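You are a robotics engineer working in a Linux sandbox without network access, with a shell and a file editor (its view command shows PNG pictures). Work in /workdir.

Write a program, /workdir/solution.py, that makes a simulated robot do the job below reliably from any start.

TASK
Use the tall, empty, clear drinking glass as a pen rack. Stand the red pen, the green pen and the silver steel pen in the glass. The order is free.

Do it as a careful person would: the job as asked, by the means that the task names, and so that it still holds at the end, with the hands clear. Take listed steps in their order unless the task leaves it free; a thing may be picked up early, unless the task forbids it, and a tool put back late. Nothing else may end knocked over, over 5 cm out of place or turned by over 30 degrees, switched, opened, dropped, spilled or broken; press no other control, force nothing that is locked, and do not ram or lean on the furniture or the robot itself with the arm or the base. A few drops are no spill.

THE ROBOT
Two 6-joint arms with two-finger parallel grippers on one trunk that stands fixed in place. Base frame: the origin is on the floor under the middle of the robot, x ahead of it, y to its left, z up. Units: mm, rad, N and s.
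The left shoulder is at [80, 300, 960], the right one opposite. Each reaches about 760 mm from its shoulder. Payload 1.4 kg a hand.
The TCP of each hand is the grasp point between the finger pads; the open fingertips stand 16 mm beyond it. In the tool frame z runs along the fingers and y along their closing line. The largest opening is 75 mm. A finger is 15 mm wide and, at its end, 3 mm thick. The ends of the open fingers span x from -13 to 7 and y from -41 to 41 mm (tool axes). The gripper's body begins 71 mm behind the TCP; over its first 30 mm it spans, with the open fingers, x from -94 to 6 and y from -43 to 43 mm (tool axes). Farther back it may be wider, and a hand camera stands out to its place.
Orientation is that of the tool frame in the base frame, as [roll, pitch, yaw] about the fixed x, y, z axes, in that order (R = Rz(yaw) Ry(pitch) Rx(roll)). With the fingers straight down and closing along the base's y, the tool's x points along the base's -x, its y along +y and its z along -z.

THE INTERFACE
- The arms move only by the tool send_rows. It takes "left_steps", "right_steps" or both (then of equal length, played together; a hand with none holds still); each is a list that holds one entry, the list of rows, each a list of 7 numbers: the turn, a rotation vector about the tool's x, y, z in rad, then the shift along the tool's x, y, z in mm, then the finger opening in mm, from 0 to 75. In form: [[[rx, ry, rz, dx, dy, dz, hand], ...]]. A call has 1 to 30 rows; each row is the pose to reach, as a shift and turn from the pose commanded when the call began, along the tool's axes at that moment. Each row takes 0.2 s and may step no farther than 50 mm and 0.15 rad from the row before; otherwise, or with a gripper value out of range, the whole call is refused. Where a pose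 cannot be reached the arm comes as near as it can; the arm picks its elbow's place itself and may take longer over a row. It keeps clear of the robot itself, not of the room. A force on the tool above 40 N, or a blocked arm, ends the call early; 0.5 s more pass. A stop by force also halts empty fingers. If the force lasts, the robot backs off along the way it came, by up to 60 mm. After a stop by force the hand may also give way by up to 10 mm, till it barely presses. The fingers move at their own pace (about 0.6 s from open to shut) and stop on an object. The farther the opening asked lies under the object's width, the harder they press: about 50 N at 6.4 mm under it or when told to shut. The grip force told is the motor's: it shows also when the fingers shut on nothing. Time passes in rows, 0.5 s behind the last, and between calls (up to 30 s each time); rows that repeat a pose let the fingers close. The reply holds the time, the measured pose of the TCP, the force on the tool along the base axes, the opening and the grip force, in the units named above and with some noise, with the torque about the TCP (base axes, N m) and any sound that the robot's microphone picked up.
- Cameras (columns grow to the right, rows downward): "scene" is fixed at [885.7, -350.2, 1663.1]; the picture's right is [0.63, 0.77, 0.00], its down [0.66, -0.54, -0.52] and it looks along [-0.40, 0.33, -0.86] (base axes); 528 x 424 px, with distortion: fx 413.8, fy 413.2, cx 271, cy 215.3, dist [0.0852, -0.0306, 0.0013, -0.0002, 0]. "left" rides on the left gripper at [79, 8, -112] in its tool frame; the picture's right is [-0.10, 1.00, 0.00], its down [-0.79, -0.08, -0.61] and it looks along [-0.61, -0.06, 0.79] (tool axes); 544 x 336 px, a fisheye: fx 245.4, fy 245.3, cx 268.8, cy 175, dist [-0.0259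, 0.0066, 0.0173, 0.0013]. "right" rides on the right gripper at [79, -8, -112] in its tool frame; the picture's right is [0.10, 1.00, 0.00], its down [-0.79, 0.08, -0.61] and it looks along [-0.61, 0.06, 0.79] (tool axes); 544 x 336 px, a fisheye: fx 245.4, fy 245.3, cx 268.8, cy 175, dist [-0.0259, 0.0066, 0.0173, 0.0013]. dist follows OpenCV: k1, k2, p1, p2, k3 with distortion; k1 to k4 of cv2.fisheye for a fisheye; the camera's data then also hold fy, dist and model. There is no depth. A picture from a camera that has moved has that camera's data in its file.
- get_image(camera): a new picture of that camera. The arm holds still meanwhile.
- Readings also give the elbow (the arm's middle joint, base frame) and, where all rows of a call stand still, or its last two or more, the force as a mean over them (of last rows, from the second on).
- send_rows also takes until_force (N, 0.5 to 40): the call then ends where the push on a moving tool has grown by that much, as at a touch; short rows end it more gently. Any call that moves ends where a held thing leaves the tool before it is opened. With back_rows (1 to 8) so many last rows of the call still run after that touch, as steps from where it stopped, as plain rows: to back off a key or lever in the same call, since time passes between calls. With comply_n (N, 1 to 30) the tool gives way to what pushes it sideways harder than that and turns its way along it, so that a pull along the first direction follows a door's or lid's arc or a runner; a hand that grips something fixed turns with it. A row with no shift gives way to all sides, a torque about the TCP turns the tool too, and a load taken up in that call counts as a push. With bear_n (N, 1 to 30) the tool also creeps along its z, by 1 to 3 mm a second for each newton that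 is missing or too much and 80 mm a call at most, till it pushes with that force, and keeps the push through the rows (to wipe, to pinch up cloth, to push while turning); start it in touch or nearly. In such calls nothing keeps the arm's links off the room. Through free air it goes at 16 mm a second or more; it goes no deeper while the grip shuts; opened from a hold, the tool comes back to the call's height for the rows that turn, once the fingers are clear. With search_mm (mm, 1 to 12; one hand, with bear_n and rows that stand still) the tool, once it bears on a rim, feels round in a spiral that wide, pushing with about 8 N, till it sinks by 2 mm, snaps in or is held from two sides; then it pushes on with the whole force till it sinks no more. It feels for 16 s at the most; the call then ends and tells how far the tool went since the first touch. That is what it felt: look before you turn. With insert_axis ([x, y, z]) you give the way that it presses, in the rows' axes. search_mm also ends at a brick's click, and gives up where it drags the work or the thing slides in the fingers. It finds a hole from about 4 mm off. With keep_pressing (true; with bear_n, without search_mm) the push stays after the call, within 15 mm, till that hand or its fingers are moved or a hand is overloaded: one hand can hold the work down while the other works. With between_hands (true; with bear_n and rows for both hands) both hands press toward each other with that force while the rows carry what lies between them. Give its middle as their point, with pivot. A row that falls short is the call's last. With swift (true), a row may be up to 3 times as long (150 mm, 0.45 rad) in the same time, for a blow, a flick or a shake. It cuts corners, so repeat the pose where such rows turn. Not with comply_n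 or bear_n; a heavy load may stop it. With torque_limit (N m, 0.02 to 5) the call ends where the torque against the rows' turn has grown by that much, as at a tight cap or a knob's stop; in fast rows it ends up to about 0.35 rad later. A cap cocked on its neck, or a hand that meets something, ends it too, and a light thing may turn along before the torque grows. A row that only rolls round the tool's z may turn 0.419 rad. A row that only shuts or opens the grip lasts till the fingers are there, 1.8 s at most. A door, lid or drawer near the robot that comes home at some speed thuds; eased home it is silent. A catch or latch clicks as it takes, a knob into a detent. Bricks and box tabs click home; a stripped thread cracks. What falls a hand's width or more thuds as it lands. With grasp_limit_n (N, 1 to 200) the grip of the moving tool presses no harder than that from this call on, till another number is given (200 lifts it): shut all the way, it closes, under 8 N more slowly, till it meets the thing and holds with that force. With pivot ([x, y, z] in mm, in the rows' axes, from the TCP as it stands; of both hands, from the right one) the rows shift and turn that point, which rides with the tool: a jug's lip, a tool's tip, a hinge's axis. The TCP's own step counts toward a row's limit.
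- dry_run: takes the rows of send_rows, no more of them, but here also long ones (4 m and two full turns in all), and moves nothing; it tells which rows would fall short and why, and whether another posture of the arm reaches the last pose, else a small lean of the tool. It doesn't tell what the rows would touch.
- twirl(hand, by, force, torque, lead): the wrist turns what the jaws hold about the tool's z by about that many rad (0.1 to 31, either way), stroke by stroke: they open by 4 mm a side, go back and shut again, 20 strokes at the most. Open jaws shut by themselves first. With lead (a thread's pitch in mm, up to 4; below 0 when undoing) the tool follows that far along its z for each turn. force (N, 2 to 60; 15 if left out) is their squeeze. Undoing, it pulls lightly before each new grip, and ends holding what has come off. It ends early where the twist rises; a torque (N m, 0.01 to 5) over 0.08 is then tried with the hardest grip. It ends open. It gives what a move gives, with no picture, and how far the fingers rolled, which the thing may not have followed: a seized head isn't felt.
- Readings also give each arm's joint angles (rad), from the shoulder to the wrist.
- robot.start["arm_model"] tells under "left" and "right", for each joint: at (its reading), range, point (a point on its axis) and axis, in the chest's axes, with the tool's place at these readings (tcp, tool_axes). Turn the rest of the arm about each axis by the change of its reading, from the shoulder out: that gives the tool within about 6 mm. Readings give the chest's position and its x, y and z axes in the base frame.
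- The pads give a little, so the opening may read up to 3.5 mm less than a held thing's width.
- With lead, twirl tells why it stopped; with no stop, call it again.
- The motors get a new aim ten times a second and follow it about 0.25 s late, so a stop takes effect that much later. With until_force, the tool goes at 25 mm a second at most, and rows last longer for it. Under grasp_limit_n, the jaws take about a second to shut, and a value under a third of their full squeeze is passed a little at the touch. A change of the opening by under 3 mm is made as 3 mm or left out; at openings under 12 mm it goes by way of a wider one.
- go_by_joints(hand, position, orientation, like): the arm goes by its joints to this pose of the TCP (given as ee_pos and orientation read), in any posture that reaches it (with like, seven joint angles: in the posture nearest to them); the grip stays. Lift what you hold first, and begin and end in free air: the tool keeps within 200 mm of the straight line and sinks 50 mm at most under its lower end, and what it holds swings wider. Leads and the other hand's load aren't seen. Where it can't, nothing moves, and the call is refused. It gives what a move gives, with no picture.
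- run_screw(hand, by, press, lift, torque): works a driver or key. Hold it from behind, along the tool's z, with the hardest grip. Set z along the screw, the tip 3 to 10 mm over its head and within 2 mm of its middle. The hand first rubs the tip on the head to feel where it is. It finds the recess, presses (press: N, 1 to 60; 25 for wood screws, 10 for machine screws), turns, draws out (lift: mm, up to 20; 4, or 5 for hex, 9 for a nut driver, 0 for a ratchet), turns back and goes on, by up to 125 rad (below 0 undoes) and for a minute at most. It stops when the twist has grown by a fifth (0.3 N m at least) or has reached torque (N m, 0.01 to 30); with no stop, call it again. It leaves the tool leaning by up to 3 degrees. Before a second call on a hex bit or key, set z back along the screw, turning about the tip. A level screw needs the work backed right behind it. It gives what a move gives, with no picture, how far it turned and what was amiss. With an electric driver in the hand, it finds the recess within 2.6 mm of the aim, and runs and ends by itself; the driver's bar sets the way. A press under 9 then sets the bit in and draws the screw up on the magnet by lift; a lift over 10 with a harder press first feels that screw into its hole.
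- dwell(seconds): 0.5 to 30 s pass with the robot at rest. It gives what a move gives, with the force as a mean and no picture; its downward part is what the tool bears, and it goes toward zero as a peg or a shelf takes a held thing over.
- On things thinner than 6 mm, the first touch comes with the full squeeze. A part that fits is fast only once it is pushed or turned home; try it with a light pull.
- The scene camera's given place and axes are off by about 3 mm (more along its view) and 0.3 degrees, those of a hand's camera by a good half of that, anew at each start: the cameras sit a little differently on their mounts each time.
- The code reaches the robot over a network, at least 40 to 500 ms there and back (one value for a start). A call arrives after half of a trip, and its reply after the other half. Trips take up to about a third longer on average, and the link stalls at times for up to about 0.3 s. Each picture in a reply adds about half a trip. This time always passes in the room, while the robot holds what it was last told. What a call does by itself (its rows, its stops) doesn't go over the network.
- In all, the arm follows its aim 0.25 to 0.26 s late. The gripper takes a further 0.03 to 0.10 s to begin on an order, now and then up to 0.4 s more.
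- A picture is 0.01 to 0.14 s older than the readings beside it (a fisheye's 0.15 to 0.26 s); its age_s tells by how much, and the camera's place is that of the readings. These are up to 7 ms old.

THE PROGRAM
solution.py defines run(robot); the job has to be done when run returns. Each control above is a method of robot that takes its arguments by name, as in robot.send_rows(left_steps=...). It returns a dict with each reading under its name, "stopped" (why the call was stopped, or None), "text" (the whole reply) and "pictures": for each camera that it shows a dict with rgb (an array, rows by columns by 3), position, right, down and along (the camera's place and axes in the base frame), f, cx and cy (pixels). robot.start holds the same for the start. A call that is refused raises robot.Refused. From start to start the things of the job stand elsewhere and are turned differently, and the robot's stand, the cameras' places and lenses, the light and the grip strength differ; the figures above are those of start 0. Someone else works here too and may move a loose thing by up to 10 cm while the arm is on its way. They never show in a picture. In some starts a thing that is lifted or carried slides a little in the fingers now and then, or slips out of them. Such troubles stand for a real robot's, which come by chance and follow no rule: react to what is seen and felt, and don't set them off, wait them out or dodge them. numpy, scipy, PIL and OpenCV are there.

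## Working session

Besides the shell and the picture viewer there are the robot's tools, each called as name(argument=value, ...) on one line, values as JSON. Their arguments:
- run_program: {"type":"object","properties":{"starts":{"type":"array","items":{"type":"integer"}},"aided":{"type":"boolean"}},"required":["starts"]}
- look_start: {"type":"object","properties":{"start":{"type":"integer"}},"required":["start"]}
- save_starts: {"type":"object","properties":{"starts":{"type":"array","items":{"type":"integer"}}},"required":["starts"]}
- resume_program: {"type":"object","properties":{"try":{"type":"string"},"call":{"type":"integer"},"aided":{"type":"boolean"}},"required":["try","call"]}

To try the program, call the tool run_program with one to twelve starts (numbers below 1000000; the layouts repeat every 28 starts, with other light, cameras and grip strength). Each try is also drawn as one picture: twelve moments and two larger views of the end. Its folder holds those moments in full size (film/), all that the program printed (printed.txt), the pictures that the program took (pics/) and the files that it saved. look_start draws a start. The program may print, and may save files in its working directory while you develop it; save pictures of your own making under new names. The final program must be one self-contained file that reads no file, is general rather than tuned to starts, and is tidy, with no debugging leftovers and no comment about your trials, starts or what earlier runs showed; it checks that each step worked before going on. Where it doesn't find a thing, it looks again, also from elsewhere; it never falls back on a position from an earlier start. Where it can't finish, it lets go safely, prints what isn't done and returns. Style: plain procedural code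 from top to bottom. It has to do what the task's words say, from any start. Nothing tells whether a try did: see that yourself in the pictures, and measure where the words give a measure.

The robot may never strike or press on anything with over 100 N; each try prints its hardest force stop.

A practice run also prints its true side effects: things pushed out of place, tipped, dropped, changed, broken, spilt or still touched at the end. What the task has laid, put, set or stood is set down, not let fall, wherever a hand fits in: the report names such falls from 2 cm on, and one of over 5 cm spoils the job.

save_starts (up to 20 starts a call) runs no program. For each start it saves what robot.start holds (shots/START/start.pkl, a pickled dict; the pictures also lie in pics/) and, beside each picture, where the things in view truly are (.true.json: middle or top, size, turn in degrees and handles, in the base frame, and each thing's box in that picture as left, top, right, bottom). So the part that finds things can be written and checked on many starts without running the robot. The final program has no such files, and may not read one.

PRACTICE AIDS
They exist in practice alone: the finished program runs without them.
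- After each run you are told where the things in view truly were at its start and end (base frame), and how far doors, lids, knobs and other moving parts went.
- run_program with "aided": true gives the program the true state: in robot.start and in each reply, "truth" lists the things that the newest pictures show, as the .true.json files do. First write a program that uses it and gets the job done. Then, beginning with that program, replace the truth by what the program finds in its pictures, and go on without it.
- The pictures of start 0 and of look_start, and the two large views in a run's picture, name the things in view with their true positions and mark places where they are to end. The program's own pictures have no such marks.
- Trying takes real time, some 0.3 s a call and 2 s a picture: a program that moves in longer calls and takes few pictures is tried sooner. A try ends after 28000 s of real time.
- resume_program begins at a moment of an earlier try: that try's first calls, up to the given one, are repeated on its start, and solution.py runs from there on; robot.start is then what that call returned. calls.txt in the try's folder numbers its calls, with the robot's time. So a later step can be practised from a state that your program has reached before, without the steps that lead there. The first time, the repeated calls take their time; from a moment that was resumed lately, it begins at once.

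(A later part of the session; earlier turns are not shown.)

```bash
cd /workdir && cat src/f_job.py src/t_collect.py; cat build.sh lib.py ed.py
```

```text
# ---------------------------------------------------------------- looking round

def take_stock(world, cam, found):
    """Add to the world what this picture shows of the things that are not yet in `found`."""
    if cam["model"] != "fisheye":
        world["edges"] = np.where(np.isnan(world["edges"]), find_corner(cam), world["edges"])
    elif "glass" in found:
        cam = aimed_at_glass(cam, world) or cam
    if "bottle" not in found:
        place, score = find_bottle(cam)
        note('bottle', place, score, world['edges'])  # DEV
        if score > BOTTLE_MATCH:
            world["bottle"] = place
            found.add("bottle")
    if "glass" not in found:
        place, score = find_glass(cam, WORK_CENTRE + [60, 0], WORK_REACH, world["bottle"])
        note('glass', place, score)  # DEV
        if score > GLASS_MATCH:
            world["glass"] = place
            found.add("glass")
    corner = np.where(np.isnan(world["edges"]), WORK_CENTRE - WORK_REACH, world["edges"])
    for name in ("red", "green", "steel"):
        if name not in found:
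            pen = search_table(cam, world, name, corner)
            note(name, pen)  # DEV
            if pen["score"] > PEN_MATCH + 0.15 * (name in world["standing"]):
                world["lying"][name] = pen
                world["standing"].pop(name, None)
                found.add(name)
    # Where an edge is not seen, the table is only known to reach as far as the things on it.
    things = [pen["xy"] - 10 for pen in world["lying"].values()] + [world["glass"] - FOOT_RADIUS, world["corner"]]
    world["corner"] = np.where(np.isnan(world["edges"]), np.min(things, 0), world["edges"])


def survey(rig, world):
    """Find the things afresh. Where one is missing, look again with each arm elsewhere, and with its camera too."""
    world["lying"], found = {}, set(world["confirmed"])
    for hand in SIDE:
        park(rig, world, hand)
    tag('survey')  # DEV
    scene = look(rig, "scene")
    take_stock(world, scene, found)
    for hand, x, y, yaw in LOOKOUTS:
        if len(found) == len(PEN_LENGTH) + 2:
            break
        tag('lookout')  # DEV
        rot = turn(2, yaw) @ turn(1, np.pi - 25 * DEG)
        rig["grip"][hand] = WIDE
        travel(rig, world, hand, np.array([x, y, 1115.0]) - rot @ HAND_CAMERA, rot)
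        for camera in ("scene", hand):
            take_stock(world, look(rig, camera), found)
        park(rig, world, hand)
    if "glass" not in found:
        raise Setback("the glass is not seen standing on the table")
    return scene


# ---------------------------------------------------------------- picking up and laying down

def look_closely(cam, grasp, pen):
    """A lying pen as a close picture shows it, placed by the end that is nearer to the fingers."""
    name, half = grasp["name"], PEN_LENGTH[grasp["name"]] / 2
    seen = trace_pen(cam, name, pen)
    inward = seen["yaw"] + grasp["flip"] + np.pi * (grasp["ahead"] < half)
    shift = find_pen_end(cam, seen["xy"] - half * heading(inward), inward)
    seen = trace_pen(cam, name, {**seen, "xy": seen["xy"] + shift * heading(inward)})
    note('close', seen, seen['xy'] - pen['xy'], (seen['yaw'] - pen['yaw']) / DEG, shift)  # DEV
    if seen["score"] < TRACE_MATCH:
        raise Setback(f"the {name} pen is not seen between the fingers")
    return seen


def pinch_pose(grasp, pen):
    return grasp_pose(*pinch_spot(grasp, pen), grasp["lean"], grasp["roll"])


def hover(rig, world, grasp):
    """Bring the open hand over a lying pen. Gives the pen as the hand's camera shows it."""
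    hand, name, pen = grasp["hand"], grasp["name"], world["lying"][grasp["name"]]
    pos, rot = pinch_pose(grasp, pen)
    tag('hover ' + name)  # DEV
    rig["grip"][hand] = OPEN
    travel(rig, world, hand, pos + hover_offset(rot), rot)
    settle(rig, hand, pos + hover_offset(rot), rot)
    cam = table_only(look(rig, hand), world["corner"])
    seen = find_lying_pen(cam, name, pen["xy"], 45, pen["yaw"] + np.arange(-15, 16, 5) * DEG)
    note('hover', seen, seen['xy'] - pen['xy'], (seen['yaw'] - pen['yaw']) / DEG)  # DEV
    if seen["score"] < PEN_MATCH or norm(seen["xy"] - pen["xy"]) > 45:
        world["doubts"][name].append(pen["xy"])
        raise Setback(f"the {name} pen is not under the hand")
    return look_closely(cam, grasp, seen)


def straddle(rig, world, grasp, pen):
    """Set the open fingertips on the table astride a pen. Gives how much more of it lies ahead than was planned."""
    hand, name = grasp["hand"], grasp["name"]
    planned = pinch_spot(grasp, world["lying"][name])[0]
    for attempt in range(3):
        (spot, yaw), (pos, rot) = pinch_spot(grasp, pen), pinch_pose(grasp, pen)
        cost = grasp_cost(world, name, hand, spot[None], np.array([yaw]), grasp["lean"], grasp["roll"], least_room=0)
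        if norm(spot - planned) > 25 and np.isinf(cost[0]):
            raise Setback(f"the {name} pen lies too far from where it was seen")
        tag('touch ' + name)  # DEV
        settle(rig, hand, pos + hover_offset(rot), rot)
        touched = lower(rig, hand, np.zeros(3), pos + UP, pos - 14 * UP)
        height_error = pos[2] + OPEN / 2 * abs(np.sin(grasp["roll"])) - tool_pose(rig, hand)[0][2]
        cam = shifted_camera(look(rig, hand), touched * height_error * UP)
        pen = look_closely(table_only(cam, world["corner"]), grasp, pen)
        spot, seen_yaw = pinch_spot(grasp, pen)
        miss = spot - place_of(rig, hand, on_held_pen(grasp["lean"], 0))[:2]
        along, beside = miss @ heading(seen_yaw), miss @ heading(seen_yaw + np.pi / 2)
        note('miss', along, beside, (seen_yaw - yaw) / DEG, touched, height_error)  # DEV
        if abs(along) < 4 + attempt + 6 * grasp["fetch"] and abs(beside) < 7 + attempt and abs(seen_yaw - yaw) < 0.2:
            return along
        withdraw(rig, hand, hover_offset(rot))
    raise Setback(f"the fingers do not get astride the {name} pen")


def pick(rig, world, grasp):
    """Pinch a lying pen and lift it. A grasp that does not work is noted, so that the next plan differs."""
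    hand, name = grasp["hand"], grasp["name"]
    world["failures"].append({**grasp, "spot": pinch_spot(grasp, world["lying"][name])[0]})
    grasp["ahead"] += straddle(rig, world, grasp, hover(rig, world, grasp))
    tag('shut ' + name)  # DEV
    for opening in (26.0, 16.0, SHUT):
        set_grip(rig, hand, opening)
    if PINCHED[0] < rig["read"][hand + "_opening"] < PINCHED[1]:
        rig["held"][hand] = grasp
        del world["lying"][name]
    else:
        set_grip(rig, hand, OPEN)
    withdraw(rig, hand, hover_offset(tool_pose(rig, hand)[1]))
    if not rig["held"][hand]:
        raise Setback(f"the fingers have not shut on the {name} pen")
    world["failures"].pop()


def set_down(rig, hand, pos):
    """Lower the hand toward pos until it touches, let go and withdraw."""
    lower(rig, hand, np.zeros(3), pos + UP, pos - 14 * UP)
    rig["held"][hand] = None
    set_grip(rig, hand, AJAR + 5)
    withdraw(rig, hand, hover_offset(tool_pose(rig, hand)[1]))


def lay(rig, world, grasp):
    """Lay a held pen on the table where it is handy for the next grasp."""
    hand, name = grasp["hand"], grasp["name"]
    tag('lay ' + name)  # DEV
    cost, (pos, rot) = plan_laying(world, grasp, free_places(world, name))
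    if np.isinf(cost):
        raise Setback(f"there is no free place for the {name} pen")
    park(rig, world, OTHER[hand])
    travel(rig, world, hand, pos + hover_offset(rot), rot)
    settle(rig, hand, pos + hover_offset(rot), rot)
    set_down(rig, hand, pos)
    world["fetches"][name] += 1


# ---------------------------------------------------------------- standing a pen in the glass

def entry_for(world, grasp):
    """The plan for leading a held pen into the glass, with the tool's pose high over it."""
    entry = plan_entry(world, grasp["hand"], grasp["lean"], grasp["ahead"])
    if np.isinf(entry["cost"]):
        raise Setback(f"the {grasp['name']} pen can't be stood with this grasp")
    pos = at_height(world["glass"], RIM + 55) - entry["rot"] @ on_held_pen(grasp["lean"], grasp["ahead"])
    return {**entry, "pose": (pos, entry["rot"])}


def post_watcher(rig, world, hand, working_poses, viewpoints):
    """Bring a free hand to where its camera watches the glass's mouth."""
    rig["grip"][hand] = WIDE
    travel(rig, world, hand, *plan_watching(world, hand, working_poses, viewpoints))
    set_grip(rig, hand, WIDE)
    rig["read"] = rig["robot"].dwell(seconds=4.0)


def view_of_glass(rig, world, camera):
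    """A new picture that shows the glass at its known place, or None. The scene camera follows a moved glass."""
    cam = look(rig, camera)
    if camera != "scene":
        return aimed_at_glass(cam, world)
    near, far = (find_glass(cam, world["glass"], reach, world["bottle"]) for reach in (6, 130))
    note('glass', near[0] - world['glass'], near[1], far[0] - world['glass'], far[1])  # DEV
    if far[1] > GLASS_MATCH + 0.05 and far[1] > near[1] + 0.1:
        world["glass"] = far[0]
        return cam
    return cam if near[1] > GLASS_MATCH - 0.08 else None


def sight_pen(cam, before, *expected, **ranges):
    """A sighting of an upright pen, in what has changed since an earlier picture or else in the picture itself."""
    views = [cam]
    if before is not None and norm(before["position"] - cam["position"]) < 2:
        views.insert(0, changes(cam, before))
    for view in views:
        sighting = find_upright_pen(view, *expected, **ranges)
        note('sighting', view is cam, sighting['offset'] @ sighting['along'], sighting['offset'] @ sighting['across'], sighting['swing'] / DEG, sighting['score'])  # DEV
        if sighting["score"] > UPRIGHT_MATCH:
            return sighting
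    return None


def weigh(sightings):
    """The offset of a pen's lower end and of its direction that fit the sightings best, and how unsure the first is."""
    place, swing = np.eye(3) / 20**2, np.eye(3) / (8 * DEG)**2
    place_sum, swing_sum = np.zeros(3), np.zeros(3)
    for sighting in sightings:
        along, across = (np.outer(sighting[axis], sighting[axis]) for axis in ("along", "across"))
        weight = along / 4**2 + across / 2**2
        place, place_sum = place + weight, place_sum + weight @ sighting["offset"]
        swing, swing_sum = swing + across / (3 * DEG)**2, swing_sum + sighting["across"] * sighting["swing"] / (3 * DEG)**2
    unsure = np.sqrt(np.linalg.eigvalsh(np.linalg.inv(place)).max())
    return np.linalg.solve(place, place_sum), np.linalg.solve(swing, swing_sum), unsure


def measure_pen(rig, world, grasp, tip, down, before):
    """Where a held pen's lower end is and where it points, seen against the glass from two sides or more."""
    hand, watcher, glass = grasp["hand"], OTHER[grasp["hand"]], world["glass"]
    sightings, viewpoints = [], []
    for number, camera in enumerate(("scene", watcher, watcher, watcher)):
        if number > 1:
            post_watcher(rig, world, watcher, [tool_pose(rig, hand)], viewpoints[1:])
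        cam = view_of_glass(rig, world, camera)
        if norm(world["glass"] - glass) > 20:
            raise Setback("the glass has been moved")
        viewpoints.append(place_of(rig, watcher, HAND_CAMERA))
        sighting = cam and sight_pen(cam, before[camera], grasp["name"], tip, down, grasp["flip"])
        if sighting:
            sightings.append(sighting)
        offset, swing, unsure = weigh(sightings)
        if unsure < 9:
            misfit = max(abs((offset - s["offset"]) @ s[axis]) for s in sightings for axis in ("along", "across"))
            note('measured', offset, swing / DEG, unsure, misfit)  # DEV
            if misfit < 11:
                return tip + offset, unit(down + swing)
    raise Setback(f"the {grasp['name']} pen is not seen clearly over the glass")


def centre_pen(rig, world, grasp, entry, before):
    """Bring a held pen's lower end just over the middle of the glass. Gives that end and its direction in tool axes."""
    hand, tip = grasp["hand"], on_held_pen(grasp["lean"], grasp["ahead"])
    down = unit(tip - on_held_pen(grasp["lean"], 0))
    wanted = entry["rot"] @ down
    for attempt in range(4):
        pos, rot = tool_pose(rig, hand)
        seen_tip, seen_down = measure_pen(rig, world, grasp, pos + rot @ tip, rot @ down, before)
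        tip, down = (seen_tip - pos) @ rot, seen_down @ rot
        top = at_height(world["glass"] + 5 * entry["way"], RIM + 25)
        note('centre', seen_tip - top, np.arccos(seen_down @ wanted) / DEG)  # DEV
        if attempt > 0 and norm((seen_tip - top)[:2]) < 6 + attempt and seen_down[2] < -np.cos(26 * DEG):
            return tip, down
        skew = np.cross(seen_down, wanted)
        for share in (1.0, 0.7, 0.4) if norm(skew) > 4 * DEG else ():
            righted = Rotation.from_rotvec(share * skew).as_matrix() @ rot
            if inverse(hand, top - np.outer([0, 120], UP) - righted @ tip, np.array([righted] * 2))[1].min() > 2:
                rot = righted
                break
        settle(rig, hand, top - rot @ tip, rot)
    raise Setback(f"the {grasp['name']} pen does not come to the middle of the glass")


def lead_in(rig, world, grasp, before):
    """Lead a held pen down to the floor of the glass. Gives the way that it leans there."""
    hand, name = grasp["hand"], grasp["name"]
    entry = entry_for(world, grasp)
    tag('above ' + name)  # DEV
    note(entry['way'], entry['lift'], entry['cost'])  # DEV
    travel(rig, world, hand, *entry["pose"])
    settle(rig, hand, *entry["pose"])
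    tip, down = centre_pen(rig, world, grasp, entry, before)
    glass = world["glass"]
    goal = footing(glass, tool_pose(rig, hand)[1] @ down) + (entry["lift"] - 5) * UP
    tag('bottom ' + name)  # DEV
    if lower(rig, hand, tip, at_height(glass + 5 * entry["way"], RIM), goal):
        nudge(rig, hand, 12 * UP)
    height = place_of(rig, hand, tip)[2] - FLOOR
    note('height', height, entry['lift'])  # DEV
    if height > max(entry["lift"] + 8, 18) + 6 * grasp["tries"]:
        raise Setback(f"the {name} pen is held up in the glass")
    view_of_glass(rig, world, "scene")
    if norm(world["glass"] - glass) > 20:
        raise Setback(f"the glass is not around the {name} pen")
    return entry["way"]


def stand(rig, world, grasp, before):
    """Stand a held pen in the glass and let it go."""
    hand, name = grasp["hand"], grasp["name"]
    for grasp["tries"] in range(3):
        try:
            world["standing"][name] = lead_in(rig, world, grasp, before)
            break
        except Setback as setback:
            print("Once more:", setback)
            out("Once more:", setback)  # DEV
            tip = place_of(rig, hand, on_held_pen(grasp["lean"], grasp["ahead"]))
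            if norm(tip[:2] - world["glass"]) < 140 and tip[2] < RIM + 45:
                withdraw(rig, hand, (RIM + 55 - tip[2]) * UP)
            if not rig["held"][hand]:
                raise
    else:
        raise Setback(f"the {name} pen does not go into the glass")
    tag('release ' + name)  # DEV
    rig["held"][hand] = None
    set_grip(rig, hand, AJAR)
    withdraw(rig, hand, 65 * UP)


def confirm(rig, world, grasp, before):
    """Take the hand away and see whether the pen stands in the upright glass."""
    name = grasp["name"]
    park(rig, world, grasp["hand"])
    tag('confirm ' + name)  # DEV
    for camera in (OTHER[grasp["hand"]], "scene"):
        cam = view_of_glass(rig, world, camera)
        foot = at_height(world["glass"], FLOOR)
        if cam and sight_pen(cam, before[camera], name, foot, -UP, grasp["flip"], reach=25, sway=44 * DEG):
            world["confirmed"].add(name)
            return


# ---------------------------------------------------------------- the job

def choose_grasp(world):
    """A grasp for the next pen. One that has often not been caught waits its turn."""
    failed = [failure["name"] for failure in world["failures"]]
    for name in sorted(PEN_LENGTH, key=lambda name: failed.count(name) // 3):
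        if name in world["lying"]:
            grasp = plan_grasp(world, name)
            note(grasp)  # DEV
            if np.isfinite(grasp["cost"]):
                return grasp
    raise Setback("no pen lies within reach")


def move_one_pen(rig, world, scene):
    """Stand the next pen in the glass, or bring it to a handier place."""
    grasp = choose_grasp(world)
    if grasp["fetch"]:
        pick(rig, world, grasp)
        lay(rig, world, grasp)
        return
    watcher = OTHER[grasp["hand"]]
    poses = [pinch_pose(grasp, world["lying"][grasp["name"]]), entry_for(world, grasp)["pose"]]
    tag('watch')  # DEV
    post_watcher(rig, world, watcher, poses, [scene["position"]])
    before = {"scene": scene, watcher: look(rig, watcher)}
    pick(rig, world, grasp)
    tag('lifted')  # DEV
    view_of_glass(rig, world, "scene")
    stand(rig, world, grasp, before)
    confirm(rig, world, grasp, before)


def free_hands(rig, world):
    """After a setback, raise a hand that is down at the table, and lay down a pen that is still held."""
    rig["read"] = rig["robot"].dwell(seconds=1.0)
    for hand in SIDE:
        pos, rot = tool_pose(rig, hand)
        if pos[2] < TABLE + 40:
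            withdraw(rig, hand, hover_offset(rot))
        if rig["held"][hand]:
            lay(rig, world, rig["held"][hand])


def run(robot):
    rig = {"robot": robot, "read": robot.start, "grip": dict.fromkeys(SIDE, OPEN), "held": dict.fromkeys(SIDE)}
    world = {"glass": NOWHERE, "bottle": NOWHERE, "edges": np.full(2, np.nan), "corner": NOWHERE,
             "lying": {}, "standing": {}, "confirmed": set(), "fetches": dict.fromkeys(PEN_LENGTH, 0), "failures": [],
             "doubts": {name: [] for name in PEN_LENGTH}}
    WORLD[0] = world; OUT[0] = open('dev.txt', 'w')  # DEV
    for _ in range(16):
        try:
            free_hands(rig, world)
            scene = survey(rig, world)
            if not world["lying"]:
                break
            move_one_pen(rig, world, scene)
        except (Setback, robot.Refused) as setback:
            print("Starting afresh:", setback)
            SETBACKS.append(1); out("Starting afresh:", setback)  # DEV
            if len(SETBACKS) > 4: break  # DEV
        except Exception:  # DEV
            print(traceback.format_exc()); break  # DEV
    dump()  # DEV
    for name in PEN_LENGTH:
        print(f"The {name} pen stands in the glass." if name in world["confirmed"] else
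              f"Not done: the {name} pen is not seen standing in the glass.")


def truth_of(name):
    T = LOG[-1]['truth']
    g = [np.array(t['centre']) for t in T if 'glass' in t['name']]
    p = [np.array(t['centre']) for t in T if t['name'].endswith('pen') and t['centre'][2] > 900]
    return (g[0] if g else None), (p[0] if p else None)

COUNT = [0]
def measure_pen(rig, world, grasp, tip, down, before):
    hand, watcher = grasp["hand"], OTHER[grasp["hand"]]
    glass = world['glass']
    view_of_glass(rig, world, 'scene'); g1, p1 = truth_of(grasp['name'])
    if norm(world["glass"] - glass) > 20:
        raise Setback("the glass has been moved")
    look(rig, watcher); g, p = truth_of(grasp['name'])
    g = g if g is not None else g1; p = p if p is not None else p1
    new = p + down * PEN_LENGTH[grasp['name']] / 2 - at_height(g[:2] - world['glass'], 0)
    note('true offset', new - tip)
    return new, down


def confirm(rig, world, grasp, before):
    park(rig, world, grasp["hand"])
    tag('confirm ' + grasp['name'])
    look(rig, OTHER[grasp['hand']]); look(rig, 'scene')
    world["confirmed"].add(grasp['name'])


_centre = centre_pen
def centre_pen(rig, world, grasp, entry, before):
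    out = _centre(rig, world, grasp, entry, before)
    if grasp['name'] == 'steel':
        hand, watcher = grasp["hand"], OTHER[grasp["hand"]]
        tag('second ' + grasp['name'])
        post_watcher(rig, world, watcher, [tool_pose(rig, hand)], [place_of(rig, watcher, HAND_CAMERA)])
        look(rig, watcher)
    return out
#!/bin/bash
cd /workdir
cat src/a_head.py src/b_geom.py src/x_dev.py src/c_vision.py <(printf '\n\n') src/d_plan.py <(printf '\n\n') src/e_move.py src/f_job.py > solution.py
if [ "$1" = final ]; then python - <<'PY'
import re
s=''.join(l for l in open('solution.py') if '# DEV' not in l)
open('solution.py','w').write(re.sub(r'\n{4,}','\n\n\n',s).replace('\n\n# ------','\n\n\n# ------').replace('\n\n\n\n','\n\n\n'))
PY
fi
python -m py_compile solution.py && wc solution.py
import pickle,time,sys,json,glob,os,re
exec(''.join(open('/workdir/src/'+f).read() for f in ['a_head.py','b_geom.py','x_dev.py','c_vision.py','d_plan.py','e_move.py','f_job.py']))
from layouts import layout
from montage import montage
from cam import big,draw
def sub(f,a,b):
    s=open('/workdir/src/'+f).read(); assert s.count(a)==1,(f,a,s.count(a)); open('/workdir/src/'+f,'w').write(s.replace(a,b))
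def between(f,a,b,new):
    s=open('/workdir/src/'+f).read(); i=s.index(a); j=s.index(b,i) if b else len(s); open('/workdir/src/'+f,'w').write(s[:i]+new+s[j:])
```

```bash
cd /workdir && cat tmp/mkset.py; echo ------; cat tmp/heldview.py; echo ------; cat tmp/multi.py; echo -----; cat tmp/traceview.py; echo ----; cat cam.py montage.py; ls runs | tail -30; ls runs/012_start56
```

```text
import sys; sys.path.insert(0,'.')
from lib import *
S=[]
for run in sorted(glob.glob('runs/011_*')):
    L=pickle.load(open(run+'/log.pkl','rb'))
    bs=bw=None; n=0
    for i,e in enumerate(L):
        t=e['tag'].split()
        if t[0]=='survey': bs=i
        if t[0]=='watch': bw=i; n=0
        if t[0]=='above' and e['camera']=='scene' and i+1<len(L) and L[i+1]['tag']==e['tag'] and L[i+1]['camera']!='scene':
            held=[(h,g) for h,g in e['held'].items() if g]
            if not held: continue
            h,g=held[0]; T=(e['truth'] or [])+(L[i+1]['truth'] or [])
            gl=[np.array(t['centre']) for t in T if 'glass' in t['name']]; p=[t for t in T if t['name'].endswith('pen') and t['centre'][2]>900]
            if not p: continue
            pos,rot=pose_in(e['read'],h); tip=pos+rot@on_held_pen(g['lean'],g['ahead']); down=unit(tip-pos-rot@on_held_pen(g['lean'],0))
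            mid=tip-down*PEN_LENGTH[g['name']]/2
            w=L[i+1]['world']
            off=np.array(p[0]['centre'])-at_height(gl[0][:2]-w['glass'],0)-mid
            same=norm(L[bw]['cam']['position']-L[i+1]['cam']['position'])
            n+=1
            print(run[-7:],i,n,g['name'],h,round(g['lean']/DEG),round(g['flip']),'off',off.round(),'raw',(np.array(p[0]['centre'])-mid).round(),'tipz',round(tip[2]-RIM),'moved',round(same,1), 'tilt',p[0]['tilt'],round(np.arcsin(-down[2])/DEG))
            if n<=2: S.append(dict(run=run,i=i,n=n,scene=e,watch=L[i+1],bs=L[bs],bw=L[bw],world=w,grasp=g,hand=h,tip=tip,down=down,off=off,same=same))
pickle.dump(S,open('tmp/held.pkl','wb')); print(len(S))
------
import sys; sys.path.insert(0,'.')
from lib import *
run=glob.glob(f'runs/{int(sys.argv[1]):03d}_*')[0]; L=pickle.load(open(run+'/log.pkl','rb'))
def P(i): e=L[i]; return prepare(e['cam'],e['camera'],e['read'])
ims=[];lab=[]
for a in sys.argv[2:]:
    i,b=map(int,a.split(',')); e=L[i]; w=e['world']; cam=P(i)
    if e['camera']!='scene': cam=aimed_at_glass(cam,w) or cam
    held=[(h,g) for h,g in e['held'].items() if g]
    if held:
        h,g=held[0]; pos,rot=pose_in(e['read'],h); tip=pos+rot@on_held_pen(g['lean'],g['ahead']); down=unit(tip-pos-rot@on_held_pen(g['lean'],0))
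    else: tip=at_height(w['glass'],FLOOR); down=-UP
    mid=tip-65*down; al,ac=facing_axes(cam,mid,down); grid=plane_grid(mid,ac,al,(100,130),1.0)
    ch=changes(cam,P(b)); name=e['tag'].split()[1]
    ev=pen_evidence(ch,grid,1.0); ev2=pen_evidence(cam,grid,1.0)
    raw=sample(cam,cam['rgb'],grid)[...,::-1].copy(); raw[sample(cam,cam['clear'],grid)==0,0]=160
    ims+=[raw,np.clip((sample(cam,ch['rgb'],grid)[...,::-1].astype(float)-98)*3+128,0,255).astype(np.uint8),np.clip(ev[name]*200+60,0,255).astype(np.uint8),np.clip(ev2[name]*200+60,0,255).astype(np.uint8)]; lab+=[i,'','','']
cv2.imwrite('tmp/m1.png',montage(ims,8,lab))
------
import sys,pickle,glob; sys.path.insert(0,'.')
from cam import *; from montage import montage
ims=[];lab=[]; cols=int(sys.argv[1])
for a in sys.argv[2:]:
    r,idx=a.split(':'); r=r.split('_'); L=pickle.load(open(f'runs/{int(r[0]):03d}_start{r[1]}/log.pkl','rb'))
    for i in map(int,idx.split(',')):
        ims.append(big(L[i]['cam'],min(1.45,3/cols),0.85)); lab.append(f"{r[1]}/{i} {L[i]['tag']} {L[i]['camera']}")
cv2.imwrite('tmp/m1.png',montage(ims,cols,lab))
-----
import sys; sys.path.insert(0,'.')
from lib import *
import lib; lib.note=lambda *a:None
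from multiprocessing import Pool
def one(a):
    ims=[];lab=[]
    run,idx=a.split(':'); r=run.split('_'); L=pickle.load(open(f'runs/{int(r[0]):03d}_start{r[1]}/log.pkl','rb'))
    ids=[i for i,e in enumerate(L) if re.match('hover|touch',e['tag']) and e['camera']!='scene'][:int(idx[1:])] if idx[0]=='n' else map(int,idx.split(','))
    for i in ids:
        e=L[i]; cam=prepare(e['cam'],e['camera'],e['read']); name=e['tag'].split()[1]; pen=e['world']['lying'][name]
        pos,rot=pose_in(e['read'],e['camera']); lean=np.arcsin(rot[2,0])
        if e['tag'].startswith('touch'): cam=shifted_camera(cam,(grasp_pose(pos[:2],0,lean,0)[0][2]-pos[2])*UP)
        t=time.time(); cam=table_only(cam,e['world']['corner']); t=time.time()-t
        seen=find_lying_pen(cam,name,pen['xy'],45,pen['yaw']+np.arange(-15,16,5)*DEG)
        flip=0 if heading(seen['yaw'])@rot[:2,0]>0 else np.pi
        ahead=PEN_LENGTH[name]/2+(pen['xy']-pos[:2])@heading(pen['yaw']+flip)
        lib.TRACE_MATCH=-1
        tr=look_closely(cam,dict(name=name,flip=flip,ahead=ahead+5),seen)
        im=big(cam,1,0.8); im[cam['clear']==0,0]=140
        a,b=pen_ends(name,tr); n=heading(tr['yaw']+np.pi/2)*9; draw(im,cam,at_height(np.vstack([np.linspace(a+n,b+n,9),np.linspace(b-n,a-n,9)]),785),(0,255,255),1,True)
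        ims.append(cv2.resize(im[:260,130:410],None,fx=0.8,fy=0.8,interpolation=cv2.INTER_AREA)); lab.append(f"{r[1]}/{i}{e['tag'][0]} l{lean/DEG:.0f} {seen['score']:.2f} {tr['score']:.2f}")
    return ims,lab
with Pool(2) as p: R=p.map(one,sys.argv[1:])
cv2.imwrite('tmp/m1.png',montage(sum([r[0] for r in R],[]),8,sum([r[1] for r in R],[])))
----
import numpy as np, cv2
def axes(cam): return np.array([cam['right'],cam['down'],cam['along']],float)
def project(cam,P):
    X=(np.asarray(P,float)-cam['position'])@axes(cam).T; k=cam['dist']
    if cam['model']=='fisheye':
        r=np.hypot(X[...,0],X[...,1])+1e-9; t=np.arctan2(r,X[...,2]); t2=np.minimum(t*t,2.5)
        s=t*(1+t2*(k[0]+t2*(k[1]+t2*(k[2]+t2*k[3]))))/r; x,y=X[...,0]*s,X[...,1]*s
    else:
        z=np.maximum(X[...,2],1e-3); a,b=X[...,0]/z,X[...,1]/z; r2=np.minimum(a*a+b*b,1.2); s=1+r2*(k[0]+r2*(k[1]+r2*k[4]))
        x=a*s+2*k[2]*a*b+k[3]*(r2+2*a*a); y=b*s+k[2]*(r2+2*b*b)+2*k[3]*a*b
    return np.stack([cam['cx']+cam['f']*x,cam['cy']+cam['fy']*y],-1)
def rays(cam,px):
    px=np.asarray(px,float); K=np.array([[cam['f'],0,cam['cx']],[0,cam['fy'],cam['cy']],[0,0,1]])
    f=cv2.fisheye.undistortPoints if cam['model']=='fisheye' else cv2.undistortPoints
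    n=f(px.reshape(-1,1,2),K,np.array(cam['dist'],float)).reshape(px.shape)
    d=np.concatenate([n,np.ones(n.shape[:-1]+(1,))],-1)@axes(cam)
    return d/np.linalg.norm(d,axis=-1,keepdims=True)
def on_level(cam,px,z):
    d=rays(cam,px); return cam['position']+d*((z-cam['position'][2])/d[...,2:3])
def draw(im,cam,P,col,s=1,closed=False):
    p=(project(cam,P)+0.5)*s-0.5
    cv2.polylines(im,[np.clip(p*16,-1e6,1e6).round().astype(np.int32)],closed,col,1,cv2.LINE_AA,4)
def circle(c,r,z,n=40):
    t=np.linspace(0,2*np.pi,n); return np.c_[c[0]+r*np.cos(t),c[1]+r*np.sin(t),np.full(n,z)]
def draw_truth(im,cam,things,s=1):
    for t in things:
        if t['name'].endswith('pen'):
            a=np.radians(t['yaw']); u=np.array([np.cos(a),np.sin(a),0])*t['size'][0]/2
            draw(im,cam,np.array(t['centre'])+np.linspace(-1,1,9)[:,None]*u,(0,255,255),s)
        if 'glass' in t['name']:
            draw(im,cam,circle(t['centre'],38,895),(0,255,255),s); draw(im,cam,circle(t['centre'],30,780),(0,255,255),s)
def big(cam,s,gamma=1.0):
    im=cv2.resize(cam['rgb'][...,::-1],None,fx=s,fy=s,interpolation=cv2.INTER_CUBIC)
    return (255*(im/255.)**gamma).astype(np.uint8)
import sys,cv2,numpy as np
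def montage(ims,cols,labels=None):
    h=max(i.shape[0] for i in ims); w=max(i.shape[1] for i in ims)
    rows=(len(ims)+cols-1)//cols
    M=np.zeros((rows*h,cols*w,3),np.uint8)
    for k,i in enumerate(ims):
        if i.ndim==2: i=cv2.cvtColor(i,cv2.COLOR_GRAY2BGR)
        r,c=divmod(k,cols); M[r*h:r*h+i.shape[0],c*w:c*w+i.shape[1]]=i
        if labels: cv2.putText(M,str(labels[k]),(c*w+4,r*h+16),0,0.55,(0,255,255),1,cv2.LINE_AA)
    return M
if __name__=='__main__':
    out=sys.argv[1]; cols=int(sys.argv[2]); fs=sys.argv[3:]
    cv2.imwrite(out,montage([cv2.imread(f) for f in fs],cols,[f[-28:] for f in fs]))
003_start0
004_start2
005_start15
010_start2
011_start28
011_start31
011_start34
011_start37
011_start40
011_start43
011_start46
011_start49
012_start56
012_start57
012_start60
012_start61
012_start63
012_start64
012_start66
012_start68
012_start69
012_start75
012_start76
012_start81
calls.txt
film
film.png
log.pkl
pics
printed.txt
solution.py
```

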